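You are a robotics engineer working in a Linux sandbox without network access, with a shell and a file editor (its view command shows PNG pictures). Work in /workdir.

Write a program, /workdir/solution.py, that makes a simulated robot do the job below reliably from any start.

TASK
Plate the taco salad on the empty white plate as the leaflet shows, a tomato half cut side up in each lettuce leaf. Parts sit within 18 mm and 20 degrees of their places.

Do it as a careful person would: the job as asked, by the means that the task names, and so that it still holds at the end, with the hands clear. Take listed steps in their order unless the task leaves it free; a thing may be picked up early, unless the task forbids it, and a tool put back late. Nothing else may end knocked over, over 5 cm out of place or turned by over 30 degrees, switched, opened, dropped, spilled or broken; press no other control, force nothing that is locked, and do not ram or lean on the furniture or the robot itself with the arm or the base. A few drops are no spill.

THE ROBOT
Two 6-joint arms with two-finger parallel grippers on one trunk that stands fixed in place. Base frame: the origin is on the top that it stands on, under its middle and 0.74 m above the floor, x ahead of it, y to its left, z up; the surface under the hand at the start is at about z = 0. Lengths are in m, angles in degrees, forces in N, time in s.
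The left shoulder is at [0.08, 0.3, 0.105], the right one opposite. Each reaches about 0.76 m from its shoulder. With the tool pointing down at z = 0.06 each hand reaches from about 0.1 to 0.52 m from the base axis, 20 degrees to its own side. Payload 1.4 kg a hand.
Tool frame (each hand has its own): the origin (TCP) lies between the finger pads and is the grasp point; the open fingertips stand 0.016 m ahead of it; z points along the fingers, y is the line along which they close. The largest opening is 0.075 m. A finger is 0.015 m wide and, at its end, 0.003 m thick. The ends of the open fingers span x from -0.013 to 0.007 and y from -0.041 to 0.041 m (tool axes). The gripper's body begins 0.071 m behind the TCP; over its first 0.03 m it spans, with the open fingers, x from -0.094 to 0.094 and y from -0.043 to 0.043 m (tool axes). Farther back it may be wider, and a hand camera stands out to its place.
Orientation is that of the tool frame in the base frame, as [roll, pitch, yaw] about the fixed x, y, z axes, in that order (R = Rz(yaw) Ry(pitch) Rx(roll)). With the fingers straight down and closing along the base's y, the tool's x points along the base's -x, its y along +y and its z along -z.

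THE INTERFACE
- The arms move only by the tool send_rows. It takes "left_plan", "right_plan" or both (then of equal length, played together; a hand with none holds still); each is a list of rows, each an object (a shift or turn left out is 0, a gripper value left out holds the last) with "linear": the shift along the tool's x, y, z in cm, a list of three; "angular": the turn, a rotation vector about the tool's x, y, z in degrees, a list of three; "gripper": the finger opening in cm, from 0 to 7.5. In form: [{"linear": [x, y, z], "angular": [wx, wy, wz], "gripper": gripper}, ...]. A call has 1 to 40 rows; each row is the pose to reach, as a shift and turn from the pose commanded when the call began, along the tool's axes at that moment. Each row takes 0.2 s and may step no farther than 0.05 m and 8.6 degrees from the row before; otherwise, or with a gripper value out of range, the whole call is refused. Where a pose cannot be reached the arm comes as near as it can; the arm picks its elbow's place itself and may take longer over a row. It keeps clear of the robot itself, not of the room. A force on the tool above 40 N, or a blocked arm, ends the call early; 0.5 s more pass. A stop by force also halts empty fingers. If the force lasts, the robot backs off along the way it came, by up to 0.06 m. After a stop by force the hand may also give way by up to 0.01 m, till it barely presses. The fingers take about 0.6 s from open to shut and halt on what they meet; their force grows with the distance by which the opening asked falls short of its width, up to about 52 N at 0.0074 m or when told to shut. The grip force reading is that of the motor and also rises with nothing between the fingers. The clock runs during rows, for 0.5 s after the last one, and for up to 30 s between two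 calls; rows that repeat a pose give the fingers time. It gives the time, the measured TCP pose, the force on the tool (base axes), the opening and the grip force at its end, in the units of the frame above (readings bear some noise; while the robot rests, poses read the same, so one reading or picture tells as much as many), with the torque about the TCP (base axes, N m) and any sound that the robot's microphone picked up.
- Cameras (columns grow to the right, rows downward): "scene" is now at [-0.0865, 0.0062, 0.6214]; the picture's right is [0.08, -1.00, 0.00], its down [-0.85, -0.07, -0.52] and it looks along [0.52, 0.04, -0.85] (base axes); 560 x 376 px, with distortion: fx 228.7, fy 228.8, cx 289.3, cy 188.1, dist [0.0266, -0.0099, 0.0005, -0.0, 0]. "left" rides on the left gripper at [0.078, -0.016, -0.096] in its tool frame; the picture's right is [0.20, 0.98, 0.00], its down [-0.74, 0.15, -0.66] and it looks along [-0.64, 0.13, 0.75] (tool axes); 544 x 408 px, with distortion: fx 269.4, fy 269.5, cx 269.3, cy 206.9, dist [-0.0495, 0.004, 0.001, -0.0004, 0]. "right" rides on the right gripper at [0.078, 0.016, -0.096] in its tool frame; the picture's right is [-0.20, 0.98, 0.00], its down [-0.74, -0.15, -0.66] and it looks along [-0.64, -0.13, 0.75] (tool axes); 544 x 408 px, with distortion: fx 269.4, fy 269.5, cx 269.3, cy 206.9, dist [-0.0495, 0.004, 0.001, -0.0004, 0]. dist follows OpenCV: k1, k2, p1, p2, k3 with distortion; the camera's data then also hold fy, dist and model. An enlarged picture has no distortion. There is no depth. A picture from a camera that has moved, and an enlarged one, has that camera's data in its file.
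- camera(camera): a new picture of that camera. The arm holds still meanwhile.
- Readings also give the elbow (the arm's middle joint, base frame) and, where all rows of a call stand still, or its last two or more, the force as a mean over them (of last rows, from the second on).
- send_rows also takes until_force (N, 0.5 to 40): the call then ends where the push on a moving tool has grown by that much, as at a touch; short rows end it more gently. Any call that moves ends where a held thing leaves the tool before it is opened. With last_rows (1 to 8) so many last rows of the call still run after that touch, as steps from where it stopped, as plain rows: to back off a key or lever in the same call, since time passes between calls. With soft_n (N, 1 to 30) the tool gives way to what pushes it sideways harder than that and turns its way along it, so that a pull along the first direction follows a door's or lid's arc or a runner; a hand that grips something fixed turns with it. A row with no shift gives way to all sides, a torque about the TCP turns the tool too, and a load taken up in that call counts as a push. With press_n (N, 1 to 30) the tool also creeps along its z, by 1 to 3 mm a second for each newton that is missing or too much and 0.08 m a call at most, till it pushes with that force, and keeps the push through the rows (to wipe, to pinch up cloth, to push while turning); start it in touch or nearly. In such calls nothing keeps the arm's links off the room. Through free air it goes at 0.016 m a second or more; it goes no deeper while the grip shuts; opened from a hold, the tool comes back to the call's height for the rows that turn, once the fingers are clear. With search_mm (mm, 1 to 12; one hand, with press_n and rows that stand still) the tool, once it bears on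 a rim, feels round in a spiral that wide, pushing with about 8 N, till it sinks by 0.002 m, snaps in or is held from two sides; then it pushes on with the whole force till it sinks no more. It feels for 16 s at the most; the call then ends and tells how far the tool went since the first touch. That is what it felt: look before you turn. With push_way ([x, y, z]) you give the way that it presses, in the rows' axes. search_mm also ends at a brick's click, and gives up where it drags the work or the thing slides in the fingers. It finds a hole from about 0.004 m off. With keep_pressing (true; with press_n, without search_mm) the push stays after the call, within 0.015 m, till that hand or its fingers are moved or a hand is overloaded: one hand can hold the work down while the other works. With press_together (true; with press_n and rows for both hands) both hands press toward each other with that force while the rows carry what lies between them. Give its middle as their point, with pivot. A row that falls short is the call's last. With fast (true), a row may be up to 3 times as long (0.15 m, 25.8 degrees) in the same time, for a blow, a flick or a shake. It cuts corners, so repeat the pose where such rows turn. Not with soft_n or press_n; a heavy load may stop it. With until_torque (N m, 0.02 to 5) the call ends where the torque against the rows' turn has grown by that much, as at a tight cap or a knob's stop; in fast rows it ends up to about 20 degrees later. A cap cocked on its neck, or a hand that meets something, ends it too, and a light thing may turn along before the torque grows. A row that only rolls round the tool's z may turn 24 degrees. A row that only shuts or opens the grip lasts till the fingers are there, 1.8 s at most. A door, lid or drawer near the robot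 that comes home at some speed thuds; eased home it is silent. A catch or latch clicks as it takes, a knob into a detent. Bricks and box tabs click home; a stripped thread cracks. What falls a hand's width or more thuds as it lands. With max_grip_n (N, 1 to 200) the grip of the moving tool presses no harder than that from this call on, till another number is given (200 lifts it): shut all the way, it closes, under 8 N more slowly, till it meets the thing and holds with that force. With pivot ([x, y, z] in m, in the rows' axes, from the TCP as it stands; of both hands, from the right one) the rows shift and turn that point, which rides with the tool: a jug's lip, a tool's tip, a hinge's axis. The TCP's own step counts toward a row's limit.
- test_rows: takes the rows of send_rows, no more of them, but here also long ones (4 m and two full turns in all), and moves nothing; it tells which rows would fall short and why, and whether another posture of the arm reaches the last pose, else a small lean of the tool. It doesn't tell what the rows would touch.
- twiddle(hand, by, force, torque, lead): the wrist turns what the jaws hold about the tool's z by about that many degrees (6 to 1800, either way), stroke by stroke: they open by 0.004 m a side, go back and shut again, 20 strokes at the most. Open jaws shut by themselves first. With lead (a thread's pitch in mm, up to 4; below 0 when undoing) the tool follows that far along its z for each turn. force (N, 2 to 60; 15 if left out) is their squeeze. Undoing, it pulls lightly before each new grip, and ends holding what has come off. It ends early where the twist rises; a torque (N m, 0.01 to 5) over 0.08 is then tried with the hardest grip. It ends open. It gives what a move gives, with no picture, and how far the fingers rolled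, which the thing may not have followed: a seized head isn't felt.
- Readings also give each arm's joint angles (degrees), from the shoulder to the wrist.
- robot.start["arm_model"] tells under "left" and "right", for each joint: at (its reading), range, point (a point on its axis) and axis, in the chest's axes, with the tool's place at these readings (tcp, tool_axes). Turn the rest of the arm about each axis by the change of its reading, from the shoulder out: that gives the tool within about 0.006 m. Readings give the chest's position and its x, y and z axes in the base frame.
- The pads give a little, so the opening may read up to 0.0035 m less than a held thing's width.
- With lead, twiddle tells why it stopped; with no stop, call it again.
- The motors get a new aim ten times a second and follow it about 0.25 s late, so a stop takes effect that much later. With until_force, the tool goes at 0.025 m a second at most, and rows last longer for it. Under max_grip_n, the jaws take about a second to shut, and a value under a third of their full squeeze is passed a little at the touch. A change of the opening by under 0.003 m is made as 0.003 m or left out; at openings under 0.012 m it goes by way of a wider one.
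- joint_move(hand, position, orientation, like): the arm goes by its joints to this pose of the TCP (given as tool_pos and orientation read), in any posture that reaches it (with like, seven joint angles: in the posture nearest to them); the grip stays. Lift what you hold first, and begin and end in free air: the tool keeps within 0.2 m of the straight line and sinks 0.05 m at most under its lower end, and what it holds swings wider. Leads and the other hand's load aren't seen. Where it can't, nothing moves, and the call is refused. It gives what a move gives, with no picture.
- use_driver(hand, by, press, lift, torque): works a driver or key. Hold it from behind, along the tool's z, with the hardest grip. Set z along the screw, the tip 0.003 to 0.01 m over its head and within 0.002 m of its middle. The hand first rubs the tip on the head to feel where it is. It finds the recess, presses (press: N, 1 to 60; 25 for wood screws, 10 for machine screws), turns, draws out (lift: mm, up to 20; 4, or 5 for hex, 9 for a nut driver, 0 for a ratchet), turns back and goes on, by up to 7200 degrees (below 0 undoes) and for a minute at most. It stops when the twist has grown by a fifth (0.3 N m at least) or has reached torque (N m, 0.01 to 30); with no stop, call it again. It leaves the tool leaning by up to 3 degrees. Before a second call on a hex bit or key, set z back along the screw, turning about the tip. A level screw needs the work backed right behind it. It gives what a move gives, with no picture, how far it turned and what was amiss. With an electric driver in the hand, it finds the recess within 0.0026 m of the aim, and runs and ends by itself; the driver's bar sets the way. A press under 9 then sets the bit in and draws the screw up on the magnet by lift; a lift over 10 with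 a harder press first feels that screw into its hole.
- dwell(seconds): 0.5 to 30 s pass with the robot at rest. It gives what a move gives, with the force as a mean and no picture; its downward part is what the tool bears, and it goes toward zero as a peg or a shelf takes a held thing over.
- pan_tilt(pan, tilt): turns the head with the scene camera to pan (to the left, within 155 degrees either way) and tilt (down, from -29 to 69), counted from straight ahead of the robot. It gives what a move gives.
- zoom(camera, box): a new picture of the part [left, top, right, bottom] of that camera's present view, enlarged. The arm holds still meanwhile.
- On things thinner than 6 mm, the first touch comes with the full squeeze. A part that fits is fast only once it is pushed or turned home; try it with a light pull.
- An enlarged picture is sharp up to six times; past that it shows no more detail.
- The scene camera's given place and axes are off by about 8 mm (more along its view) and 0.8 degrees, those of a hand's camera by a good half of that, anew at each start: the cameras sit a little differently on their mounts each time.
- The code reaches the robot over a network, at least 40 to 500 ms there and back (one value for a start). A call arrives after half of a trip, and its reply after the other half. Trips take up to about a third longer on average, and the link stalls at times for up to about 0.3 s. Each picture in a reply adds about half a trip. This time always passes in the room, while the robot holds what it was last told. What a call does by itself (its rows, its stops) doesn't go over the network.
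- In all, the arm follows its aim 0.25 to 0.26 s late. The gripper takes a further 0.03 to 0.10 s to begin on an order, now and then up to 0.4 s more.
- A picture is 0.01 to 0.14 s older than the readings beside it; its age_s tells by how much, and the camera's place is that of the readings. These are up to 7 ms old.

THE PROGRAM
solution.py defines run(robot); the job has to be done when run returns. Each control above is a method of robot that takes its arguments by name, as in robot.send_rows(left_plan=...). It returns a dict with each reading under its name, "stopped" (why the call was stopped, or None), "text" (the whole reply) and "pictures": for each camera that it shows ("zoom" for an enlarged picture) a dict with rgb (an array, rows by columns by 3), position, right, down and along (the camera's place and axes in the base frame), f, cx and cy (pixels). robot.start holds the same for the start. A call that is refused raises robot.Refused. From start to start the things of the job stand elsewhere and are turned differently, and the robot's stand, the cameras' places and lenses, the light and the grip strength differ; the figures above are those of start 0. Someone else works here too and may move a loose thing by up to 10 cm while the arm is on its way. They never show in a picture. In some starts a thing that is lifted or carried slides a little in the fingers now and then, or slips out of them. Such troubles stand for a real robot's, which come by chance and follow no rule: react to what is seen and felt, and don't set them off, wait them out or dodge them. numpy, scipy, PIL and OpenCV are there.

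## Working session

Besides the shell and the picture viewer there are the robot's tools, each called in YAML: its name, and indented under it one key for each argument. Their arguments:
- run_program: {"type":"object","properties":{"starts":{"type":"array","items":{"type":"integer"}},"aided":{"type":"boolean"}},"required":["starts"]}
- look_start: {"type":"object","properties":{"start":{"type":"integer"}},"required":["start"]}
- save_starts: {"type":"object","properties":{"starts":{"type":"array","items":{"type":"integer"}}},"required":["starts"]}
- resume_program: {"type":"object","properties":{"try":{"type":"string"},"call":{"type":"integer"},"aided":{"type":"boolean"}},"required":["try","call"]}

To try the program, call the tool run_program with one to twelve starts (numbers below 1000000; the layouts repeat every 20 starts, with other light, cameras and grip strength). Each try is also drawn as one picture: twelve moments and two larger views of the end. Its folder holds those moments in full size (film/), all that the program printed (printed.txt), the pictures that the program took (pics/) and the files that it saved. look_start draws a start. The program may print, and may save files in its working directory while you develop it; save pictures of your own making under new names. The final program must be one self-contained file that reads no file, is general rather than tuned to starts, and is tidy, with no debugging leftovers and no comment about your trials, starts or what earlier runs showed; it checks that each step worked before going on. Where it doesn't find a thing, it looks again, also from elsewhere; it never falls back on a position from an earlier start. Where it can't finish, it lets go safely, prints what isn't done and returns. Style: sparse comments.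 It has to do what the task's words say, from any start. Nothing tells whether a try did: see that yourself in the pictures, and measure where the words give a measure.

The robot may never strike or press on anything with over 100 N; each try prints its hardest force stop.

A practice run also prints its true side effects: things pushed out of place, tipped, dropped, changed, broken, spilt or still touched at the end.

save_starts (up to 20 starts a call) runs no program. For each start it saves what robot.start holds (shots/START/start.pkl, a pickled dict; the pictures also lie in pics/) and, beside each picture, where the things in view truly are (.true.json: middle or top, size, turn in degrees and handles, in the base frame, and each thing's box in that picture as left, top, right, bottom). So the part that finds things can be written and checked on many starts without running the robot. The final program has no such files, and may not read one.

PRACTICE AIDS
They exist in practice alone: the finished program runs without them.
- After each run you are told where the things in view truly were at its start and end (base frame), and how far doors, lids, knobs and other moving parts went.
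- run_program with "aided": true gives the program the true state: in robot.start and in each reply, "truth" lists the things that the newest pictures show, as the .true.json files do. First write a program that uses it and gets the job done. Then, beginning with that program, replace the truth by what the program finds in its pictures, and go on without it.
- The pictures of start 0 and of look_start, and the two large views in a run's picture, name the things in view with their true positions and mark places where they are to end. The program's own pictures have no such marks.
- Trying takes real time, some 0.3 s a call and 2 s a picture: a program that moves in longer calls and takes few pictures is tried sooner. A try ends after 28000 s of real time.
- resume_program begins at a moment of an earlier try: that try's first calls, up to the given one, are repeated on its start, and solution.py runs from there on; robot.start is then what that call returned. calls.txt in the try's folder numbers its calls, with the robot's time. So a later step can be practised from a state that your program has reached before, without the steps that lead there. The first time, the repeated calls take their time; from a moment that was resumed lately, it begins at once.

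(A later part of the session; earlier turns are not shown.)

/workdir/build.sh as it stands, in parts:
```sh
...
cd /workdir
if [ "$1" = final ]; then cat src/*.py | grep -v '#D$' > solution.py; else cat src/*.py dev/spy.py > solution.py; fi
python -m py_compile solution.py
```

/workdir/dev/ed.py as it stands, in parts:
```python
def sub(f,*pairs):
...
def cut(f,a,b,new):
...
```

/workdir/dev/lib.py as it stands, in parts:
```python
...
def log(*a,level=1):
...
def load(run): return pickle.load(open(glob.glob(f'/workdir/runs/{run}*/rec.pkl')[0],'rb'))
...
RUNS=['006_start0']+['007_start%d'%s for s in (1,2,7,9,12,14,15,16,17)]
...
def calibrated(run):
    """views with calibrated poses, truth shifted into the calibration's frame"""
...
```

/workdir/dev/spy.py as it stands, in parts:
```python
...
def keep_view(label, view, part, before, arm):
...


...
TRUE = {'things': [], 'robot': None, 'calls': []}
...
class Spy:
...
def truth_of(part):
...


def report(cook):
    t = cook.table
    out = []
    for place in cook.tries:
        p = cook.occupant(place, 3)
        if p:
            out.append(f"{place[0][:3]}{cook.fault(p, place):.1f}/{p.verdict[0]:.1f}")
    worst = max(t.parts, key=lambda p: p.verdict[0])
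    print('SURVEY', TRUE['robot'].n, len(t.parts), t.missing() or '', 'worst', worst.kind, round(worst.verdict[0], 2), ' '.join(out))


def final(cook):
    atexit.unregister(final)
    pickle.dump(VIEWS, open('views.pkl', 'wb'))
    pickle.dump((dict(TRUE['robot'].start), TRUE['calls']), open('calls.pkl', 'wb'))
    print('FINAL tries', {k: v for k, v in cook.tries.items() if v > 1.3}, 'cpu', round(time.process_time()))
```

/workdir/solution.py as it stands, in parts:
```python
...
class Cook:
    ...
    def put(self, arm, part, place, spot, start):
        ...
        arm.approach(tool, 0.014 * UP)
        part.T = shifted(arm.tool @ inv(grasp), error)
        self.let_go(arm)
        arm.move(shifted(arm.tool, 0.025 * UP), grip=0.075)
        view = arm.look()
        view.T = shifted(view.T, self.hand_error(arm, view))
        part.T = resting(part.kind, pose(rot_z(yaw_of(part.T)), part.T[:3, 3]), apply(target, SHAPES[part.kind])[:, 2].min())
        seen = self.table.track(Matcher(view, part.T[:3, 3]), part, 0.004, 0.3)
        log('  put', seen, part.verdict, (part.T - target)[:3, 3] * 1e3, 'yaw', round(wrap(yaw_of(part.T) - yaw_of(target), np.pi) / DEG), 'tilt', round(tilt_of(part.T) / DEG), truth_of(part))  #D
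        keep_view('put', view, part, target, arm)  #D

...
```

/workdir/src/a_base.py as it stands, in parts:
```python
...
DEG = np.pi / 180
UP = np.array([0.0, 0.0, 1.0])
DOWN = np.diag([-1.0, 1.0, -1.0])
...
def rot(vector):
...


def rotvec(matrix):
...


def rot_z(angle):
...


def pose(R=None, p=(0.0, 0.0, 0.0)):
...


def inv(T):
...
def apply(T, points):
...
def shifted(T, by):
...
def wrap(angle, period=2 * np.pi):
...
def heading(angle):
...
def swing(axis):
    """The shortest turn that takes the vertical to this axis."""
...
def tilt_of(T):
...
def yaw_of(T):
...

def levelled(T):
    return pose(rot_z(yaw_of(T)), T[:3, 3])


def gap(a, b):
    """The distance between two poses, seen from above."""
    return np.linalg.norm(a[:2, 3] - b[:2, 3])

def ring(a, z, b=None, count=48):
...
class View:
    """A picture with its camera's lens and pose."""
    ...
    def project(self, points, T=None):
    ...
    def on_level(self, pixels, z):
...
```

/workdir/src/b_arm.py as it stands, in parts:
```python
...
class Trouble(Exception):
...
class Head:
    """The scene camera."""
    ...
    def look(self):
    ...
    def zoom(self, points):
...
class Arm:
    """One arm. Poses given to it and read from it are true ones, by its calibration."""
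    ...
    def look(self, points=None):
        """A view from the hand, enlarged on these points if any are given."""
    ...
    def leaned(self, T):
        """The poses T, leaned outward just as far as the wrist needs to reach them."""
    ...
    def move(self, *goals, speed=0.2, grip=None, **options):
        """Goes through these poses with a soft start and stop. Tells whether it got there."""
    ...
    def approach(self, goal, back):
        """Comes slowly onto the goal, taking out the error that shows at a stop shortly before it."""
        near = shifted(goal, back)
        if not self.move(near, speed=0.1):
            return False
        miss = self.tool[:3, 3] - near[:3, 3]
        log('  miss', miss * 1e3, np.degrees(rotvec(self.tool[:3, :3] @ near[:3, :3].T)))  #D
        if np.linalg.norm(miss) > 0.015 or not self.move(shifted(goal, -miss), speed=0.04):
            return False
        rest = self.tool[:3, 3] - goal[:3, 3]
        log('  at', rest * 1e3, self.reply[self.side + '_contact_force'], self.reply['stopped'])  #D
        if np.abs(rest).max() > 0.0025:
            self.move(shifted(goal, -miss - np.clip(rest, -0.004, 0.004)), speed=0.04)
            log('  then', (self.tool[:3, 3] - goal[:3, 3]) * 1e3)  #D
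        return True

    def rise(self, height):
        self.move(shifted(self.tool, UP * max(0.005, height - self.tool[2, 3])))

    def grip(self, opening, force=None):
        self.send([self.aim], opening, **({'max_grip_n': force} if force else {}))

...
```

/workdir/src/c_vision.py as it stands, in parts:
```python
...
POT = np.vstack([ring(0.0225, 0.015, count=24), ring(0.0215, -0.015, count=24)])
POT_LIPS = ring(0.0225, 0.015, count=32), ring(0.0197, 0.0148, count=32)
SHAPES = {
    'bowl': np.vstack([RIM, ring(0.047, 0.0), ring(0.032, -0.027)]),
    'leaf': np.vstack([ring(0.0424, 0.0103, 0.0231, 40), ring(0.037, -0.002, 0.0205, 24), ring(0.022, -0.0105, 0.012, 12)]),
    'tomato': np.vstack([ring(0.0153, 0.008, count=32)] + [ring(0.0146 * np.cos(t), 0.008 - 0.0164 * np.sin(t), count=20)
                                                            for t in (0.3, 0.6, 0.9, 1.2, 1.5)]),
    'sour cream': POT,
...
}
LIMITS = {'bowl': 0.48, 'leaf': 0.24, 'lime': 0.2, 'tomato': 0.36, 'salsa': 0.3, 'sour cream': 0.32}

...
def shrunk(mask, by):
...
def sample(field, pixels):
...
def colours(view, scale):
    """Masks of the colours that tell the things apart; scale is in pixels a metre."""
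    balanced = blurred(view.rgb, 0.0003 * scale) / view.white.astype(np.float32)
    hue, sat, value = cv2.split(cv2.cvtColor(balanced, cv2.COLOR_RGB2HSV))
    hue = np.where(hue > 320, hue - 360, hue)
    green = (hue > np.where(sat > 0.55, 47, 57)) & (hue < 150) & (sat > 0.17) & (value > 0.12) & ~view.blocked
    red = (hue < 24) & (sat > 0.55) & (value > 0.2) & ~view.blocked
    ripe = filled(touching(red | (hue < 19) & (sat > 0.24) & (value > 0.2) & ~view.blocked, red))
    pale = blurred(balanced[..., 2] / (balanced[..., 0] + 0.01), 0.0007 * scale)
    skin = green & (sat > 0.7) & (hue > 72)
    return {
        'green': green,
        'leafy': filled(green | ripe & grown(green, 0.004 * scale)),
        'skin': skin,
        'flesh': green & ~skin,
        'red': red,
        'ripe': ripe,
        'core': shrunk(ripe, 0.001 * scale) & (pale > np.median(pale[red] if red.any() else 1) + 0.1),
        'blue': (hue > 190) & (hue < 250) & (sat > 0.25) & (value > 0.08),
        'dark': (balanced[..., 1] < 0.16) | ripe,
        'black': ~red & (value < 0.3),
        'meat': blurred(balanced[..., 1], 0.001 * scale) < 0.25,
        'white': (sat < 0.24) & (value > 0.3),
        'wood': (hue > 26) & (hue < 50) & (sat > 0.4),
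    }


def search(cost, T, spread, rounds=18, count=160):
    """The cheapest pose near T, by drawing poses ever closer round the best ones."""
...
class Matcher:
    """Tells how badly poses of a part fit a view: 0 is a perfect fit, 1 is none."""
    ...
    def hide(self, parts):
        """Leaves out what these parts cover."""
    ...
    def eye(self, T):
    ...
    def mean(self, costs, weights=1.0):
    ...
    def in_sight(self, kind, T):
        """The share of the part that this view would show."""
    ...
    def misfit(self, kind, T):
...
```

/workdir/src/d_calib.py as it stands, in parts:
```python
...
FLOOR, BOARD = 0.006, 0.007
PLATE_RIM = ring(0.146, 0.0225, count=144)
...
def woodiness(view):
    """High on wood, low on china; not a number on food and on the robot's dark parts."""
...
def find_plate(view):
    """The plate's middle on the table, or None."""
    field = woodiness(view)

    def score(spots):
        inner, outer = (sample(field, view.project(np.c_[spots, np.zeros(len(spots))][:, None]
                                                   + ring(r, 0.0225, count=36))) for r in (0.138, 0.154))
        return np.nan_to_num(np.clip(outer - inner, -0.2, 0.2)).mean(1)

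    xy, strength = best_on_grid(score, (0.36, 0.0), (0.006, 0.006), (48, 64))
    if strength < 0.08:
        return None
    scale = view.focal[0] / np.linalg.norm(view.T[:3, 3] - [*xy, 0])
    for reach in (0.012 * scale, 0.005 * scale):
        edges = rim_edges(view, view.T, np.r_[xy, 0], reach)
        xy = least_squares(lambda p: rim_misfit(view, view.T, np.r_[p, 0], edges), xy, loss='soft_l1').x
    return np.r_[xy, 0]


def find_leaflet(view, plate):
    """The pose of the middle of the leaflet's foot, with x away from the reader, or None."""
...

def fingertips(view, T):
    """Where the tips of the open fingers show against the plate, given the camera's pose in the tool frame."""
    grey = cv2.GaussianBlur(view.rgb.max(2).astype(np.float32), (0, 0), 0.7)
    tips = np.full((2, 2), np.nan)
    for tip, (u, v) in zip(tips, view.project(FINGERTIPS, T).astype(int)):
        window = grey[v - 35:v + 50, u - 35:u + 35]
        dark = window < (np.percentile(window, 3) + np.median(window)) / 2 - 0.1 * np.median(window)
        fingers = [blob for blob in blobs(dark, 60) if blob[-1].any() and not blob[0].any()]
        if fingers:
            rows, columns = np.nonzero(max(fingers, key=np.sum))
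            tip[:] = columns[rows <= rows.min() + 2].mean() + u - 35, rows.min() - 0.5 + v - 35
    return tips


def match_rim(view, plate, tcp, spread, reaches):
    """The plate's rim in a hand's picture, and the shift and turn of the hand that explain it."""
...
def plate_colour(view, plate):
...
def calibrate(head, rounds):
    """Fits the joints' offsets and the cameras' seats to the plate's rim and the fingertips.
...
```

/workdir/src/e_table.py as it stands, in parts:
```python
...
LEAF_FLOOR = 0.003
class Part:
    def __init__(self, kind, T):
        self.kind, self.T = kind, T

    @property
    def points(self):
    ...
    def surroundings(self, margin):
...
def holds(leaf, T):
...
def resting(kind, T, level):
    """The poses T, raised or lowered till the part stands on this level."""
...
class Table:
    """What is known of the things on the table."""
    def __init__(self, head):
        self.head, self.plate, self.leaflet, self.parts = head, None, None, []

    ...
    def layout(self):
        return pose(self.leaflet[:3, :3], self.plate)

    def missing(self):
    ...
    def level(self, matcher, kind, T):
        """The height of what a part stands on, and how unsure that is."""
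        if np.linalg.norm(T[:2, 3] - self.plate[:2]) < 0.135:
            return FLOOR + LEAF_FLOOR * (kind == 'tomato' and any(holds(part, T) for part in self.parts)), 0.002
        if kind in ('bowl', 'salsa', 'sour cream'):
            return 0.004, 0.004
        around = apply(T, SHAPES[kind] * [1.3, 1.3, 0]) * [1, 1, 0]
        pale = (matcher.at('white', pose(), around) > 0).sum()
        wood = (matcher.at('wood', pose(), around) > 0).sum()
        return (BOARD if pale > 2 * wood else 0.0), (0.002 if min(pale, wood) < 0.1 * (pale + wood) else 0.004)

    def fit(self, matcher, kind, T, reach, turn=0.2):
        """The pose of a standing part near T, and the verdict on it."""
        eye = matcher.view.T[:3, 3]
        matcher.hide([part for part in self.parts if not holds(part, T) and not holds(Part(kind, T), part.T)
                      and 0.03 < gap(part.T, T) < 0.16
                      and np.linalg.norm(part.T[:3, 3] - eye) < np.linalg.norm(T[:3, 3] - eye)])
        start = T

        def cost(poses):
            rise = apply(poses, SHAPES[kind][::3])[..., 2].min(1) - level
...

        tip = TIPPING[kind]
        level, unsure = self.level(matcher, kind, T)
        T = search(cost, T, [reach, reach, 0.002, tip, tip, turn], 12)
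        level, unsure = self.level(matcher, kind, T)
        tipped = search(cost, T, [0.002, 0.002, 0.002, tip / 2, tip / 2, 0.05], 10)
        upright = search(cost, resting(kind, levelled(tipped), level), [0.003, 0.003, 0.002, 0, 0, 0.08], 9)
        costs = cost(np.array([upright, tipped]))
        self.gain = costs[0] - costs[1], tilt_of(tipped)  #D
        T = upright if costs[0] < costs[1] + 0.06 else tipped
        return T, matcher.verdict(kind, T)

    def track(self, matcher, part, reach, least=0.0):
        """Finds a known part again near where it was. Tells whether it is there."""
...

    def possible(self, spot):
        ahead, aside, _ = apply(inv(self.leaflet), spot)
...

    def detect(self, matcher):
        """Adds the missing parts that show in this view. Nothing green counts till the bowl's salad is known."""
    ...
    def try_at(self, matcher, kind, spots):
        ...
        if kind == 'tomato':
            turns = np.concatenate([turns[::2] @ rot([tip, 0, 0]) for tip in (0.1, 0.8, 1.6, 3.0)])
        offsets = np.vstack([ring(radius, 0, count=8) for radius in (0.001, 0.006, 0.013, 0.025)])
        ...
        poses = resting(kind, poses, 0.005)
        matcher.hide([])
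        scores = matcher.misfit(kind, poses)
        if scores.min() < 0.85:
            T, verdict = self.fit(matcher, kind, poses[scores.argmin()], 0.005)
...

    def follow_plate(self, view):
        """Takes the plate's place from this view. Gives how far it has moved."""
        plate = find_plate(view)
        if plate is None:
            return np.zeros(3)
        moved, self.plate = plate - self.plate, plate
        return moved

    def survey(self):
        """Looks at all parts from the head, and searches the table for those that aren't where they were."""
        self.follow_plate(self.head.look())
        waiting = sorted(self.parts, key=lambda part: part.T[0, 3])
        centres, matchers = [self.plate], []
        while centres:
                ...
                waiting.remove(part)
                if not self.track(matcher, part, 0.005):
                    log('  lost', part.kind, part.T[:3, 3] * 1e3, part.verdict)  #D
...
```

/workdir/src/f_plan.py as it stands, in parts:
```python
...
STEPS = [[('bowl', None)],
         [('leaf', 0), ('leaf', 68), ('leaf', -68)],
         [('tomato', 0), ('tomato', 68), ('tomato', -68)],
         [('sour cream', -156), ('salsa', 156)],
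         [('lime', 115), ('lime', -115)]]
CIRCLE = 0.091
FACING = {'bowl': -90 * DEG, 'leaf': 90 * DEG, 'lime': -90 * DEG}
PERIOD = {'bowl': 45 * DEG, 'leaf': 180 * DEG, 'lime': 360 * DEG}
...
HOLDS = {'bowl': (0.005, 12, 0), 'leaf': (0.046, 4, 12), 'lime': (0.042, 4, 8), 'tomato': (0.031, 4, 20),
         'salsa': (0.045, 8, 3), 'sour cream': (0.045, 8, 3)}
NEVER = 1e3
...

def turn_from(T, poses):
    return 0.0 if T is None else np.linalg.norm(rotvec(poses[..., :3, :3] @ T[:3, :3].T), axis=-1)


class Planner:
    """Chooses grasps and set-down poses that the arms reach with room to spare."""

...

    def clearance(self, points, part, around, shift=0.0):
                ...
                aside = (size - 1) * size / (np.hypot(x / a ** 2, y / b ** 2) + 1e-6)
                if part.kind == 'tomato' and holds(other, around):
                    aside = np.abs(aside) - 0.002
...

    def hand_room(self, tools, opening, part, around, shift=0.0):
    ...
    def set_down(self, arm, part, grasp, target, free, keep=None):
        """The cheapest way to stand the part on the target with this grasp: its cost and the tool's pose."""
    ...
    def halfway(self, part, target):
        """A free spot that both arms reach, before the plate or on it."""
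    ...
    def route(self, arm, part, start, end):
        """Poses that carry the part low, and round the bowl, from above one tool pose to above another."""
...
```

View /tmp/a.png

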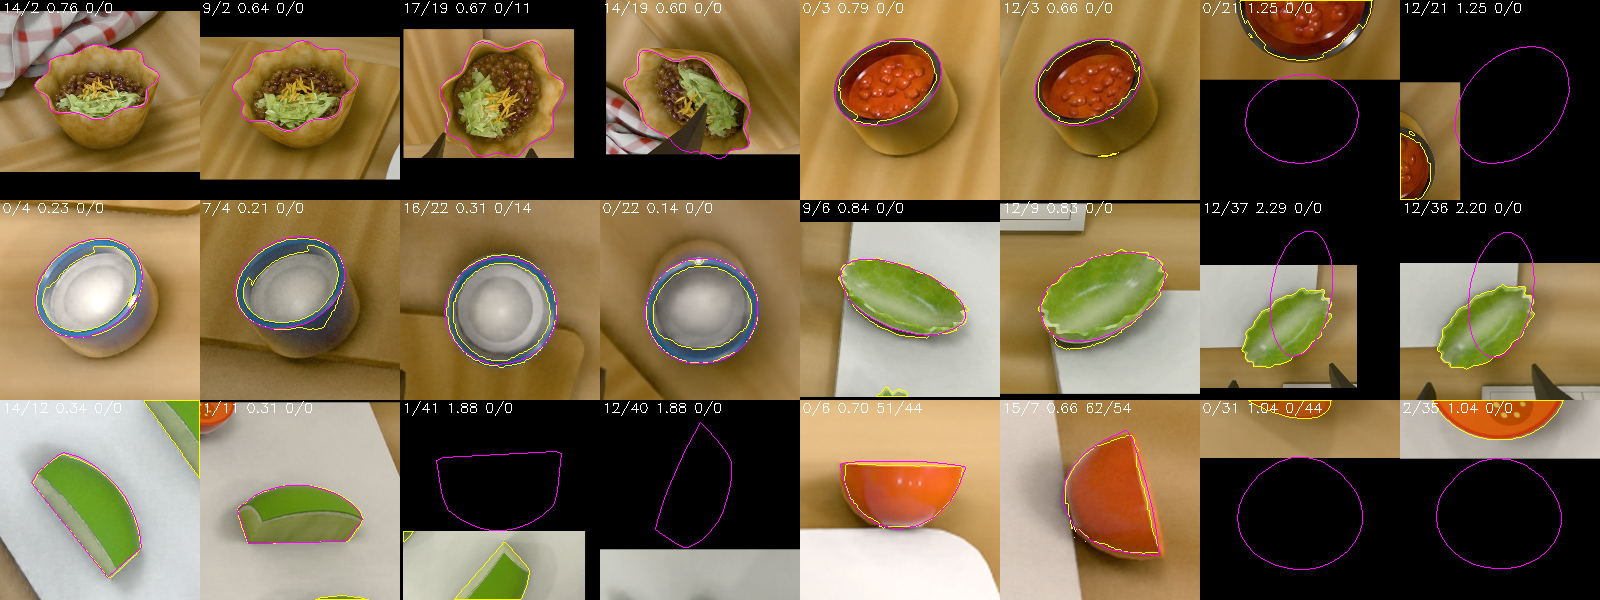

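```bash
cd /workdir/dev; cat > /tmp/e.py <<'E'
import sys; sys.path.insert(0,'/workdir/dev')
from ed import *
sub('src/c_vision.py',
"ring(0.0225, 0.015, count=32), ring(0.0197, 0.0148, count=32)","ring(0.0221, 0.015, count=32), ring(0.0194, 0.0148, count=32)",
"'leaf': 0.24, 'lime': 0.2, 'tomato': 0.36, 'salsa': 0.3, 'sour cream': 0.32","'leaf': 0.28, 'lime': 0.2, 'tomato': 0.4, 'salsa': 0.36, 'sour cream': 0.28",
"balanced[..., 1] < 0.16","balanced[..., 1] < 0.18")
sub('src/d_calib.py',
"""    return np.r_[xy, 0]

""","""    return np.r_[xy, 0] if len(edges[0]) > 50 else None

""",
"def fingertips(view, T):",'''def table_direction(view, near):
    """The direction square to the table's long edges, close to this one."""
    wood = colours(view, 300)['wood']
    edge = view.on_level(np.argwhere(wood & ~shrunk(wood, 1))[:, ::-1], 0)
    angles = near + np.arange(-7, 7.1, 0.25) * DEG
    counts = np.array([[np.histogram(edge @ way, np.arange(-1 + phase, 1 + phase - 0.003, 0.006))[0]
                        for phase in (0, 0.002, 0.004)] for way in heading(angles)])
    return angles[(counts ** 3).sum((1, 2)).argmax()]


def fingertips(view, T):''')
sub('src/e_table.py',
"self.head, self.plate, self.leaflet, self.parts = head, None, None, []","self.head, self.parts = head, []\n        self.plate = self.leaflet = self.facing = None",
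"return pose(self.leaflet[:3, :3], self.plate)","return pose(rot_z(self.facing), self.plate)\n\n    def on_plate(self, T):\n        return gap(T, pose(p=self.plate)) < 0.135",
"if np.linalg.norm(T[:2, 3] - self.plate[:2]) < 0.135:","if self.on_plate(T):",
'''def fit(self, matcher, kind, T, reach, turn=0.2):
        """The pose of a standing part near T, and the verdict on it."""''',
'''def fit(self, matcher, kind, T, reach, lean=np.eye(3)):
        """The pose of a standing part near T, and the verdict on it. It has this lean unless another fits far better."""''',
"tip, tip, turn]","tip, tip, 0.2]",
"""        upright = search(cost, resting(kind, levelled(tipped), level), [0.003, 0.003, 0.002, 0, 0, 0.08], 9)
        costs = cost(np.array([upright, tipped]))
        self.gain = costs[0] - costs[1], tilt_of(tipped)  #D
        T = upright if costs[0] < costs[1] + 0.06 else tipped
""","""        plain = pose(lean @ rot_z(yaw_of(tipped)), tipped[:3, 3])
        plain = search(cost, resting(kind, plain, level), [0.003, 0.003, 0.002, 0, 0, 0.08], 9)
        costs = cost(np.array([plain, tipped]))
        self.gain = costs[0] - costs[1], tilt_of(tipped)  #D
        T = plain if costs[0] < costs[1] + 0.07 else tipped
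""",
"for tip in (0.1, 0.8, 1.6, 3.0)","for tip in (0.0, 0.8, 1.6, 3.0)")
cut('src/e_table.py',"    def track(","    def possible(",'''    def track(self, matcher, part, reach, keep_lean=False):
        """Finds a known part again near where it was. Tells whether it is there; None if the view doesn't show."""
        if matcher.in_sight(part.kind, part.T) < 0.3:
            return None
        T, verdict = self.fit(matcher, part.kind, part.T, reach, rot(swing(part.T[:3, 2]) * keep_lean))
        share, expected = matcher.in_sight(part.kind, T), matcher.in_sight(part.kind, part.T)
        part.verdict = verdict, share  #D
        if verdict < 1 and (share > 0.75 or share > 0.45 and (keep_lean or gap(T, part.T) > 0.008)):
            part.T = T
            return True
        gone = expected > 0.3 and matcher.verdict(part.kind, part.T) > 1.6 and (verdict > 1.3 or share < 0.3)
        return False if gone else None

''')
cut('src/e_table.py',"    def follow_plate(","    def survey(",'''    def follow_plate(self, view):
        """Takes the plate's place from this view, and with it that of what lies on it. Gives how far it has moved."""
        plate = find_plate(view)
        if plate is None:
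            return 0.0
        moved = np.linalg.norm(plate - self.plate)
        for part in self.parts:
            if moved > 0.006 and self.on_plate(part.T):
                part.T = shifted(part.T, plate - self.plate)
        self.plate = plate
        return moved

''')
sub('src/e_table.py',"if not self.track(matcher, part, 0.005):","if self.track(matcher, part, 0.005) is False:",
"        if matcher.in_sight(part.kind, part.T) < 0.3:\n","        matcher.hide([])\n        if matcher.in_sight(part.kind, part.T) < 0.3:\n")
sub('src/a_base.py',"def levelled(T):\n    return pose(rot_z(yaw_of(T)), T[:3, 3])\n","def levelled(T):\n    return pose(rot_z(yaw_of(T)), T[:3, 3])\n\n\ndef turn_from(T, poses):\n    return 0.0 if T is None else np.linalg.norm(rotvec(poses[..., :3, :3] @ T[:3, :3].T), axis=-1)\n")
cut('src/f_plan.py',"def turn_from(","class Planner","")
cut('src/b_arm.py',"    def rise(","    def grip(","")
sub('src/b_arm.py',
"""        if np.linalg.norm(miss) > 0.015 or not self.move(shifted(goal, -miss), speed=0.04):
            return False
""","""        if turn_from(near, self.tool) > 8 * DEG:
            self.reserve += 2 * DEG
            return False
        if np.linalg.norm(miss) > 0.018 or not self.move(shifted(goal, -miss), speed=0.04):
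            return False
""")
E
python /tmp/e.py
cat > ../src/g_main.py <<'E'


# ----------------------------------------------------------------- the job

MOST_TRIES = 5


def name_of(place):
    kind, bearing = place
    return kind if bearing is None else f'{kind} at {bearing} degrees'


class Cook:
    def __init__(self, robot):
        self.robot = robot
        self.head = Head(robot)
        self.arms = [Arm(robot, side) for side in ('left', 'right')]
        self.table = Table(self.head)
        self.planner = Planner(self.table, self.arms)
        self.tries = {place: 0 for step in STEPS for place in step}
        self.passed = set()

    def park(self):
        for arm in self.arms:
            arm.park()

    def find_setting(self):
        """Finds the plate and the leaflet."""
        table = self.table
        for pan, tilt in ((8, 54), (-20, 50), (35, 50), (8, 40)):
            self.robot.pan_tilt(pan=pan, tilt=tilt)
            view = self.head.look()
            table.plate = find_plate(view)
            table.leaflet = None if table.plate is None else find_leaflet(view, table.plate)
            if table.leaflet is not None:
                self.head.white = plate_colour(view, table.plate)
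                return
        raise Trouble('the plate or the leaflet was not found')

    def view_plate(self, arm):
        """Views of the plate from the hand and from the head, taken while the plate stood still."""
        table = self.table
        for _ in range(4):
            x, y, _ = table.plate - arm.chain.base
            shots = []
            for roll, back, height in ((-1.2, 0.07, 0.1), (0.0, 0.08, 0.11), (1.2, 0.07, 0.1), (0.3, 0.075, 0.075)):
                yaw = np.arctan2(y, x) + roll * np.sign(arm.chain.base[1])
                arm.move(pose(rot_z(yaw) @ DOWN, table.plate - back * heading(yaw) + height * UP), grip=0.075)
                shots.append((arm.look(), arm.read))
            arm.park()
            moved = table.follow_plate(self.head.look())
            overview = self.head.zoom(ring(0.17, 0.02) + table.plate)
            if moved + table.follow_plate(overview) < 0.005:
                arm.white = np.mean([plate_colour(view, table.plate) for view, _ in shots], 0)
                return arm, shots, overview
        raise Trouble('the plate does not stand still')

    def prepare(self):
        table = self.table
        self.park()
        self.find_setting()
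        calibrate(self.head, [self.view_plate(arm) for arm in self.arms])
        table.follow_plate(self.head.look())
        found = find_leaflet(self.head.view, table.plate)
        table.leaflet = table.leaflet if found is None else found
        table.facing = table_direction(self.head.view, yaw_of(table.leaflet))
        log('facing', table.facing / DEG, round(yaw_of(table.leaflet) / DEG, 1), 'plate', table.plate * 1e3)  #D

    def search_by_hand(self, kind):
        """Looks over the table from the hands, for a part that the head doesn't see."""
        table = self.table
        for arm in self.arms:
            side = np.sign(arm.chain.base[1])
            to_plate = arm.chain.azimuth(pose(DOWN, table.plate))
            for azimuth, out in ((to_plate, 0.42), (to_plate, 0.2), (-1.2 * side, 0.2), (-0.3 * side, 0.25),
                                 (-0.2 * side, 0.42), (0.3 * side, 0.4), (0.4 * side, 0.2), (1.1 * side, 0.2)):
                tool = arm.leaned(pose(rot_z(azimuth) @ DOWN, arm.chain.base + out * heading(azimuth) + 0.13 * UP))
                if kind in table.missing() and self.planner.hand_room(tool[None], 0.075, None, tool)[0] > 0.02:
                    arm.move(tool, grip=0.075)
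                    table.detect(Matcher(arm.look(), tool[:3, 3] * [1, 1, 0]))
            arm.park()

    def target(self, place):
        """The pose that the leaflet shows for this place; a tomato's is the middle of the leaf that lies there."""
        kind, bearing = place
        angle = (bearing or 0) * DEG
        out = 0 if bearing is None else CIRCLE
        T = self.table.layout @ pose(rot_z(angle + FACING.get(kind, 0)), out * heading(angle))
        leaf = self.occupant(('leaf', bearing), 1.5) if kind == 'tomato' else None
        if leaf:
            return resting(kind, pose(T[:3, :3], leaf.T[:3, 3]), FLOOR + LEAF_FLOOR)
        return resting(kind, T, FLOOR)

    def fault(self, part, place):
        """How far the part is from this place, as a share of what is allowed."""
        target = self.target(place)
        turn = wrap(yaw_of(part.T) - yaw_of(target), PERIOD[part.kind]) if part.kind in ('leaf', 'lime') else 0.0
        return max(gap(part.T, target) / 0.018, abs(turn) / (20 * DEG), tilt_of(part.T) / (32 * DEG))

    def occupant(self, place, leeway=None):
        leeway = leeway or (0.82 if place in self.passed or self.tries[place] > 1 else 0.62)
        return next((part for part in self.table.parts
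                     if part.kind == place[0] and self.fault(part, place) < leeway), None)

    def open_places(self):
        """The places still to be filled in the first step that has any."""
        self.passed |= {place for place in self.tries if self.occupant(place)}
        for step in STEPS:
            places = [place for place in step if not self.occupant(place) and self.tries[place] < MOST_TRIES]
            if places:
                return places
        return []

    def choose(self, places):
        """The next move: the place, the part, the arm, and the spot to stop at if it can't go straight there."""
        table, transfer = self.table, self.planner.transfer
        settled = [self.occupant(place, None if tries < MOST_TRIES else 2) for place, tries in self.tries.items()]
        pairs = [(place, part, self.target(place)) for place in places for part in table.parts
                 if part.kind == place[0] and part not in settled]
        pairs = ([pair for pair in pairs if gap(pair[1].T, pair[2]) < 0.04]
                 or [pair for pair in pairs if table.on_plate(pair[1].T)] or pairs)
        options = [(transfer(arm, part, target)[0] + 8 * gap(part.T, target), place, part, arm, None)
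                   for place, part, target in pairs for arm in self.arms]
        direct = min((option[0] for option in options), default=0)
        for part, (place, _, target) in {pair[1]: pair for pair in pairs}.items():
            if direct > (NEVER if part.stops else 7) and part.stops < 4:
                spot = self.planner.halfway(part, target)
                options += [(transfer(arm, part, spot, True)[0] + 6 + 8 * gap(part.T, target), place, part, arm, spot)
                            for arm in self.arms]
        log('options', [(round(o[0], 1), o[1][1], o[3].side[0], o[4] is not None) for o in sorted(options, key=lambda o: o[0])[:2]])  #D
        return min(options, key=lambda option: option[0])[1:] if options else None

    def hover(self, arm, part, tool):
        """Looks at the part from above this tool pose. Gives how far it is from where it was reckoned."""
        above = shifted(tool, 0.06 * UP)
        if arm.parked:
            arm.move(shifted(above, UP * max(0, 0.125 - above[2, 3])), above, grip=0.075)
        else:
            arm.move(shifted(arm.tool, 0.02 * UP), shifted(above, 0.02 * UP), above)
        before = part.T
        matcher = Matcher(arm.look(part.surroundings(0.035)), part.T[:3, 3])
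        seen = self.table.track(matcher, part, 0.01, keep_lean=True)
        log('  hover', part.kind, seen, part.verdict, 'shift', (part.T - before)[:3, 3] * 1e3, 'z', round(part.points[:, 2].min() * 1e3, 1), 'tilt', round(tilt_of(part.T) / DEG), truth_of(part))  #D
        keep_view('hover', matcher.view, part, before, arm)  #D
        if seen is False or seen is None and not self.table.on_plate(part.T):
            self.planner.failed.append(tool)
            raise Trouble(f'the {part.kind} is not where it was')
        return (part.T - before)[:3, 3] * [1, 1, 0]

    def plan_pick(self, arm, part, target, free):
        """The tool's pose and opening for the grasp, checked by the hand's camera."""
        shift, tool = np.zeros(3), self.planner.transfer(arm, part, target, free)[1]
        for _ in range(3):
            if tool is None:
                break
            shift += self.hover(arm, part, tool)
            planned, tool = tool, self.planner.transfer(arm, part, target, free, shift, tool)[1]
            if tool is not None and gap(tool, planned) < 0.025 and turn_from(planned, tool) < 25 * DEG:
                width = HOLDS[part.kind][0]
                room = self.planner.hand_room(tool[None], width + 0.011, part, part.T, shift)[0]
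                return tool, width + 2 * np.clip(room + 0.002, 0.004, 0.011)
        raise Trouble(f'no grasp on the {part.kind} is in reach')

    def pick(self, arm, part, tool, opening):
        width, squeeze, _ = HOLDS[part.kind]
        self.planner.failed.append(tool)
        arm.move(shifted(tool, -0.04 * tool[:3, 2]), grip=opening, speed=0.1)
        if not arm.approach(tool, -0.02 * tool[:3, 2]):
            raise Trouble(f'the hand did not get to the {part.kind}')
        arm.grip(0.0, squeeze)
        log('  shut', arm.width, arm.reply[arm.side + '_grasp_force'], 'tilt', round(np.degrees(np.arccos(-tool[2, 2]))), 'opening', round(opening * 1e3))  #D
        if not gripping(arm, part):
            raise Trouble(f'the fingers missed the {part.kind}')
        self.planner.failed.pop()

    def in_hand(self, arm, part, grasp, view):
        """The grasp as the hand's camera shows it. Its distance from the camera is taken as known."""
        expected = arm.tool @ inv(grasp)
        matcher = Matcher(view, expected[:3, 3])
        sight = (expected - view.T)[:3, 3] / np.linalg.norm((expected - view.T)[:3, 3])
        loose = 0.12 if part.kind in PERIOD else 0.03

        def cost(poses):
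            slid = (poses - expected)[:, :3, 3]
            return (matcher.misfit(part.kind, poses) + (slid @ sight / 0.006) ** 2
                    + 0.02 * np.log1p((slid ** 2).sum(1) / 0.003 ** 2) + 0.03 * (turn_from(expected, poses) / loose) ** 2)

        T = search(cost, expected, np.repeat([0.004, loose], 3))
        verdict = matcher.verdict(part.kind, T)
        log('  in hand', round(verdict, 2), arm.tool[:3, :3].T @ (T - expected)[:3, 3] * 1e3, np.degrees(arm.tool[:3, :3].T @ rotvec(T[:3, :3] @ expected[:3, :3].T)), arm.width, truth_of(Part(part.kind, T)))  #D
        keep_view('hand', view, Part(part.kind, T), expected, arm)  #D
        return inv(T) @ arm.tool if verdict < 1.1 else grasp

    def carry(self, arm, part, end):
        """Brings the part to above this tool pose."""
        grasp = inv(part.T) @ arm.tool
        arrived = arm.move(*self.planner.route(arm, part, arm.tool, end), speed=0.15)
        part.T = arm.tool @ inv(grasp)
        if not gripping(arm, part):
            raise Trouble(f'the {part.kind} slipped')
        if not arrived:
            raise Trouble(f'the arm was stopped with the {part.kind}')

    def hand_error(self, arm, view):
        """How far the hand truly is from where it is reckoned, by the plate's rim; None if the rim isn't there."""
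        plate = self.table.plate
        edges, x = match_rim(view, plate, arm.tool[:3, 3], (0.004, 0.012), (14, 7, 3))
        ahead = (PLATE_RIM + plate)[(PLATE_RIM + plate - view.T[:3, 3]) @ view.T[:3, 2] > 0.04]
        due = np.isfinite(sample(woodiness(view), view.project(ahead))).sum() if len(ahead) else 0
        log('  rim', len(edges[0]), due, x[:3] * 1e3)  #D
        if due > 30 and len(edges[0]) < 0.25 * due:
            return None
        return x[:3] * (len(edges[0]) > 15)

    def put(self, arm, part, target, free):
        grasp, tool, error = inv(part.T) @ arm.tool, None, None
        for _ in range(4):
            planned, (cost, tool) = tool, self.planner.set_down(arm, part, grasp, target, free, tool)
            log('  set down', round(cost, 1), 'tilt', round(np.degrees(np.arccos(-tool[2, 2]))), 'lean', round(tilt_of(tool @ inv(grasp)) / DEG), 'off', ((tool @ inv(grasp)) - target)[:3, 3] * 1e3, level=1 if planned is not None else 2)  #D
            if cost > 80:
                raise Trouble(f'there is no way to set the {part.kind} down')
            if planned is not None and gap(tool, planned) < 0.02 and turn_from(planned, tool) < 20 * DEG:
                break
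            self.carry(arm, part, tool)
            view = arm.look()
            grasp = self.in_hand(arm, part, grasp, view)
            part.T = arm.tool @ inv(grasp)
            error = self.hand_error(arm, view)
            if error is None and not free:
                raise Trouble('the plate is not where it was')
        error = np.zeros(3) if error is None else error
        self.lower(arm, part, shifted(tool, 0.001 * UP - error))
        part.T = resting(part.kind, levelled(shifted(part.T, error)), apply(target, SHAPES[part.kind])[:, 2].min())
        self.let_go(arm)
        arm.move(shifted(arm.tool, 0.025 * UP), grip=0.075)
        view = arm.look()
        error = self.hand_error(arm, view)
        if error is not None:
            view.T = shifted(view.T, error)
            part.seen = self.table.track(Matcher(view, part.T[:3, 3]), part, 0.005, keep_lean=True)
        log('  put', part.seen, part.verdict, (part.T - target)[:3, 3] * 1e3, 'yaw', round(wrap(yaw_of(part.T) - yaw_of(target), np.pi) / DEG), 'tilt', round(tilt_of(part.T) / DEG), truth_of(part))  #D
        keep_view('put', view, part, target, arm)  #D

    def lower(self, arm, part, tool):
        """Comes down with the part onto this tool pose."""
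        grasp = inv(part.T) @ arm.tool
        arm.move(shifted(tool, UP * (arm.tool[2, 3] - tool[2, 3])), speed=0.1)
        arm.approach(tool, 0.014 * UP)
        part.T = arm.tool @ inv(grasp)
        if gripping(arm, part) and arm.tool[2, 3] > tool[2, 3] + 0.012:
            raise Trouble(f'the {part.kind} did not come down')

    def let_go(self, arm):
        arm.grip(min(max(arm.width + 0.009, 0.016), 0.075))
        back = shifted(arm.tool, -0.025 * arm.tool[:3, 2])
        arm.move(back, shifted(back, 0.025 * UP), speed=0.08)

    def put_back(self, arm, part, start):
        """Returns a part that is still held to where it was taken from."""
        try:
            if gripping(arm, part):
                self.carry(arm, part, start)
                self.lower(arm, part, shifted(start, 0.001 * UP))
        except Trouble as trouble:
            print(trouble)

    def bring(self, place, part, arm, spot):
        """Moves the part to its place, or to this spot on the way."""
        table, free = self.table, spot is not None
        target = spot if free else self.target(place)
        tool, opening = self.plan_pick(arm, part, target, free)
        if self.occupant(place) is part:
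            return
        riders = [(other, inv(part.T) @ other.T) for other in table.parts
                  if other.kind == 'tomato' and holds(part, other.T)]
        start = None
        try:
            self.pick(arm, part, tool, opening)
            start = arm.tool
            for rider, _ in riders:
                table.parts.remove(rider)
            self.put(arm, part, target, free)
        except (Trouble, self.robot.Refused):
            if start is not None:
                self.put_back(arm, part, start)
            self.let_go(arm)
            raise
        finally:
            for rider, seat in riders * (start is not None):
                rider.T = part.T @ seat
                table.parts.append(rider)

    def work(self):
        self.prepare()
        for _ in range(50):
            self.park()
            self.table.survey()
            report(self)  #D
            places = self.open_places()
            if not places:
                return
            choice = self.choose(places)
            if choice is None:
                self.tries[places[0]] += 2
                self.search_by_hand(places[0][0])
                continue
            place, part, _, spot = choice
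            self.tries[place] += spot is None
            part.stops += spot is not None
            try:
                self.bring(*choice)
            except (Trouble, self.robot.Refused) as trouble:
                print(f'{trouble}; looking again')


def gripping(arm, part):
    """Whether the opening is that of this part between the fingers."""
    width = HOLDS[part.kind][0]
    return max(width - 0.011, 0.0015) < arm.width < width + 0.004


def run(robot):
    robot = Spy(robot)  #D
    cook = Cook(robot)
    atexit.register(final, cook)  #D
    try:
        cook.work()
        undone = [name_of(place) for place in cook.tries if not cook.occupant(place, 1)]
        print('Not done: ' + ', '.join(undone) if undone else 'The taco salad is plated.')
    except (Trouble, robot.Refused) as trouble:
        print(f'The salad is not plated: {trouble}')
    cook.park()
    final(cook)  #D
E
cat > /tmp/e.py <<'E'
import sys; sys.path.insert(0,'/workdir/dev')
from ed import *
sub('src/e_table.py',"        self.kind, self.T = kind, T\n","        self.kind, self.T, self.stops = kind, T, 0\n        self.seen, self.verdict = None, (0.0, 0.0)  #D\n")
sub('src/f_plan.py',"if part.kind == 'tomato' and holds(other, around):","if part and part.kind == 'tomato' and holds(other, around):")
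sub('src/g_main.py',"            part.seen = self.table.track(Matcher(view, part.T[:3, 3]), part, 0.005, keep_lean=True)\n","            self.table.track(Matcher(view, part.T[:3, 3]), part, 0.005, keep_lean=True)\n","log('  put', part.seen,","log('  put',")
sub('src/b_arm.py',"self.reply['stopped'])  #D","self.reply['stopped'], level=2)  #D","near[:3, :3].T)))  #D","near[:3, :3].T)), level=2)  #D",
"            log('  then', (self.tool[:3, 3] - goal[:3, 3]) * 1e3)  #D\n","            log('  miss', miss * 1e3, rest * 1e3, 'then', (self.tool[:3, 3] - goal[:3, 3]) * 1e3)  #D\n")
sub('dev/spy.py',"cook.occupant(place, 3)","cook.occupant(place, 2)","{cook.fault(p, place):.1f}/{p.verdict[0]:.1f}","{cook.fault(p, place)*10:.0f}/{p.verdict[0]*10:.0f}",
"    worst = max(t.parts","    TRUE.setdefault('parts', []).append((TRUE['robot'].n, t.plate, [(p.kind, p.T) for p in t.parts]))\n    worst = max(t.parts",
"(dict(TRUE['robot'].start), TRUE['calls'])","(dict(TRUE['robot'].start), TRUE['calls'], TRUE.get('parts'), cook.head.seat, cook.head.white, cook.table.leaflet, cook.table.facing, [(a.offsets, a.seat, a.white) for a in cook.arms])")
E
python /tmp/e.py; cat > /tmp/x.py <<'E'
import sys; sys.path.insert(0,'/workdir/dev')
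from lib import *
out=[]
for s in range(20):
    st=pickle.load(open(f'/workdir/shots/{s}/start.pkl','rb')); v=View(st['pictures']['scene']); p=find_plate(v)
    if p is None: out.append((s,None)); continue
    v.white=plate_colour(v,p); L=find_leaflet(v,p)
    out.append((s,round(yaw_of(L)/DEG,1),round(table_direction(v,yaw_of(L))/DEG,1)) if L is not None else (s,'noleaf'))
print(out)
for run in RUNS:
    st,rec=calibrated(run); v=rec[0]['view']; p=find_plate(v); L=find_leaflet(v,p); print(run[9:],round(yaw_of(L)/DEG,1),round(table_direction(v,yaw_of(L))/DEG,1),end=' | ')
E
python /tmp/x.py; cd ..; ./build.sh
```

```text
[(0, -0.6, 0.7), (1, -2.5, 1.0), (2, -0.8, 0.2), (3, -0.2, -0.2), (4, 1.5, 0.2), (5, 2.3, -0.2), (6, -0.6, -0.1), (7, -2.3, 0.5), (8, -0.7, -0.4), (9, 2.2, -0.3), (10, 0.5, -0.0), (11, 1.1, -0.6), (12, 0.4, 0.6), (13, -4.0, 0.8), (14, -46.1, -45.3), (15, -1.1, -0.1), (16, 1.4, -0.4), (17, -0.7, -0.7), (18, 1.4, 0.1), (19, -1.1, -0.6)]
0 0.4 0.4 | 1 -1.1 0.9 | 2 -1.2 0.3 | 7 -1.4 0.1 | 9 2.4 -0.1 | 12 1.0 0.3 | 14 -45.6 -45.6 | 15 -2.5 -0.5 | 16 0.9 -0.3 | 17 -1.0 -0.5 | 
```

run_program:
  starts: [0,1]
  aided: true

```text
start 0: the program crashed; ended at 596 s after 305 calls; force stops 0; side effects: none; picture: runs/011_start0/film.png
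truly, at the start (base frame, m): serving plate middle [0.356, -0.005, 0.012], turned -93.0 degrees; filled tortilla bowl middle [0.444, 0.346, 0.034], turned -146.0 degrees; salsa pot middle [0.308, 0.285, 0.022], turned 76.0 degrees; sour cream pot middle [0.167, 0.245, 0.015], turned -65.0 degrees; lettuce leaf middle [0.235, -0.225, 0.018], turned 86.0 degrees; vine tomato half middle [0.488, -0.391, 0.011], turned 99.0 degrees; lettuce leaf middle [0.3, -0.225, 0.018], turned -93.0 degrees; vine tomato half middle [0.413, -0.346, 0.015], turned 135.0 degrees; lettuce leaf middle [0.433, -0.24, 0.018], turned -96.0 degrees; vine tomato half middle [0.273, -0.417, 0.011], turned 110.0 degrees; lime wedge middle [0.311, -0.355, 0.019], turned -90.0 degrees; lime wedge middle [0.256, -0.355, 0.019], turned -84.0 degrees; prep board middle [0.352, 0.29, 0.004], turned -96.0 degrees; prep board middle [0.35, -0.295, 0.004], turned -90.0 degrees; checked tea towel middle [0.367, 0.535, 0.024], its own corners [[0.404, 0.484, 0.001], [0.246, 0.552, 0.001], [0.293, 0.468, 0.001], [0.553, 0.599, 0.001]], 17% lying open; plating leaflet middle [0.625, 0.0, 0.133], turned -90.0 degrees
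truly, at the end (base frame, m): serving plate middle [0.338, 0.058, 0.012], turned -93.0 degrees; filled tortilla bowl middle [0.339, 0.053, 0.033], turned -90.0 degrees; salsa pot middle [0.252, 0.096, 0.021], turned 7.0 degrees; sour cream pot middle [0.254, 0.022, 0.021], turned -118.0 degrees; lettuce leaf middle [0.367, 0.148, 0.017], turned 161.0 degrees; vine tomato half middle [0.429, 0.057, 0.017], turned 107.0 degrees; lettuce leaf middle [0.431, 0.058, 0.017], turned -90.0 degrees; vine tomato half middle [0.368, -0.027, 0.017], turned -2.0 degrees; lettuce leaf middle [0.371, -0.028, 0.017], turned -158.0 degrees; vine tomato half middle [0.273, -0.417, 0.011], turned 110.0 degrees; lime wedge middle [0.299, 0.139, 0.018], turned 24.0 degrees; lime wedge middle [0.256, -0.355, 0.019], turned -84.0 degrees; prep board middle [0.352, 0.29, 0.004], turned -96.0 degrees; checked tea towel middle [0.367, 0.519, 0.017], its own corners [[0.403, 0.485, 0.001], [0.242, 0.53, 0.001], [0.299, 0.428, 0.001], [0.552, 0.602, 0.002]], 18% lying open; plating leaflet middle [0.625, 0.0, 0.133], turned -90.0 degrees; prep board middle [0.35, -0.295, 0.004], turned -90.0 degrees
] z 2.4 tilt 0 | err [-10.8   1.7   2.4] yaw 82 ttilt 0 z 0.015
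  shut 0.0449 4.9 tilt 20 opening 67
  in hand 0.26 [-0.8 -0.1 -0.1] [ 0.2  0.9 -0.1] 0.0443 | err [-7.8  3.2  3.1] yaw 83 ttilt 2 z 0.062
  rim 54 52 [ 2.9 -0.3 -1.2]
  set down 0.8 tilt 19 lean 0 off [ 0. -0.  0.]
  rim 65 65 [ 2.8 -0.2 -1. ]
  put (0.22 1.00) [-0.4  0.3  1.8] yaw -66 tilt 0 | err [-5.4  2.7  1.8] yaw 76 ttilt 0 z 0.021
SURVEY 288 11  worst leaf 0.84 bow3/5 lea2/8 lea5/8 lea1/8 tom1/2 tom1/4 sou1/2 sal1/3
options [(5.9, 115, 'r', False), (5.9, 115, 'r', False)]
  hover lime True (0.21 1.00) shift [-0.8 -6.6  1. ] z 8.1 tilt 0 | err [-2.9 -2.8  1.1] yaw 2 ttilt 0 z 0.019
  shut 0.0401 2.6 tilt 10 opening 64
  in hand 0.24 [0.2 0.6 0.4] [ 0.2  0.8 -1. ] 0.0407 | err [-6.7  4.6  1.3] yaw 2 ttilt 6 z 0.087
  rim 50 60 [-1.9 -0.2 -1.4]
  set down 2.3 tilt 7 lean 4 off [-3.2 -1.5  0.9]
  rim 62 63 [-1.1 -0.2 -1.2]
  put (0.84 0.99) [ 1.3  0.7 -0.1] yaw -8 tilt 0 | err [-5.2  6.  -0.1] yaw -6 ttilt 0 z 0.018
The salad is not plated: row 4 steps farther than a row can; nothing moved
Traceback (most recent call last):
  File "solution.py", line 1462, in run
    cook.park()
    ~~~~~~~~~^^
  File "solution.py", line 1155, in park
    arm.park()
    ~~~~~~~~^^
  File "solution.py", line 389, in park
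    self.parked = self.move(shifted(here, UP * max(0, 0.12 - here[2, 3])), pose(rot_z(out) @ DOWN, spot),
                  ~~~~~~~~~^^^^^^^^^^^^^^^^^^^^^^^^^^^^^^^^^^^^^^^^^^^^^^^^^^^^^^^^^^^^^^^^^^^^^^^^^^^^^^
  File "solution.py", line 360, in move
    return self.send([self.chain.forward(row) for row in q], grip, **options)
           ~~~~~~~~~^^^^^^^^^^^^^^^^^^^^^^^^^^^^^^^^^^^^^^^^^^^^^^^^^^^^^^^^^
  File "solution.py", line 337, in send
    reply = self.robot.send_rows(**{self.side + '_plan': rows}, **options)
  File "solution.py", line 1493, in call
    reply = getattr(self.r, name)(**k)
Refused: row 4 steps farther than a row can; nothing moved
FINAL tries {('tomato', 0): 2, ('tomato', 68): 5} cpu 37

start 1: the program ran to its end; ended at 93 s after 48 calls; force stops 0; side effects: none; picture: runs/011_start1/film.png
truly, at the start (base frame, m): serving plate middle [0.36, 0.0, 0.012], turned -90.0 degrees; filled tortilla bowl middle [0.417, 0.368, 0.034], turned -163.0 degrees; salsa pot middle [0.209, 0.302, 0.02], turned -145.0 degrees; sour cream pot middle [0.304, 0.259, 0.022], turned 75.0 degrees; lettuce leaf middle [0.2, -0.22, 0.014], turned -49.0 degrees; vine tomato half middle [0.459, -0.405, 0.015], turned 155.0 degrees; lettuce leaf middle [0.35, -0.24, 0.018], turned -91.0 degrees; vine tomato half middle [0.398, -0.381, 0.015], turned -166.0 degrees; lettuce leaf middle [0.487, -0.32, 0.015], turned -81.0 degrees; vine tomato half middle [0.365, -0.325, 0.015], turned -90.0 degrees; lime wedge middle [0.311, -0.355, 0.019], turned -90.0 degrees; lime wedge middle [0.256, -0.355, 0.019], turned -84.0 degrees; prep board middle [0.349, 0.278, 0.004], turned -88.0 degrees; prep board middle [0.35, -0.295, 0.004], turned -90.0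 degrees; checked tea towel middle [0.367, 0.535, 0.024], its own corners [[0.404, 0.484, 0.001], [0.246, 0.552, 0.001], [0.293, 0.468, 0.001], [0.553, 0.599, 0.001]], 17% lying open; plating leaflet middle [0.629, -0.004, 0.133], turned -92.0 degrees
truly, at the end (base frame, m): serving plate middle [0.36, 0.0, 0.012], turned -90.0 degrees; filled tortilla bowl middle [0.417, 0.368, 0.034], turned -163.0 degrees; salsa pot middle [0.209, 0.302, 0.02], turned -145.0 degrees; sour cream pot middle [0.304, 0.259, 0.022], turned 75.0 degrees; lettuce leaf middle [0.2, -0.22, 0.014], turned -49.0 degrees; vine tomato half middle [0.459, -0.405, 0.015], turned 155.0 degrees; lettuce leaf middle [0.35, -0.24, 0.018], turned -91.0 degrees; vine tomato half middle [0.398, -0.381, 0.015], turned -166.0 degrees; lettuce leaf middle [0.487, -0.32, 0.015], turned -81.0 degrees; vine tomato half middle [0.365, -0.325, 0.015], turned -90.0 degrees; lime wedge middle [0.311, -0.355, 0.019], turned -90.0 degrees; lime wedge middle [0.256, -0.355, 0.019], turned -84.0 degrees; checked tea towel middle [0.367, 0.535, 0.024], its own corners [[0.404, 0.484, 0.001], [0.246, 0.552, 0.001], [0.293, 0.468, 0.001], [0.553, 0.599, 0.001]], 17% lying open; prep board middle [0.35, -0.295, 0.004], turned -90.0 degrees
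The salad is not plated: the plate does not stand still
FINAL tries {} cpu 2
```

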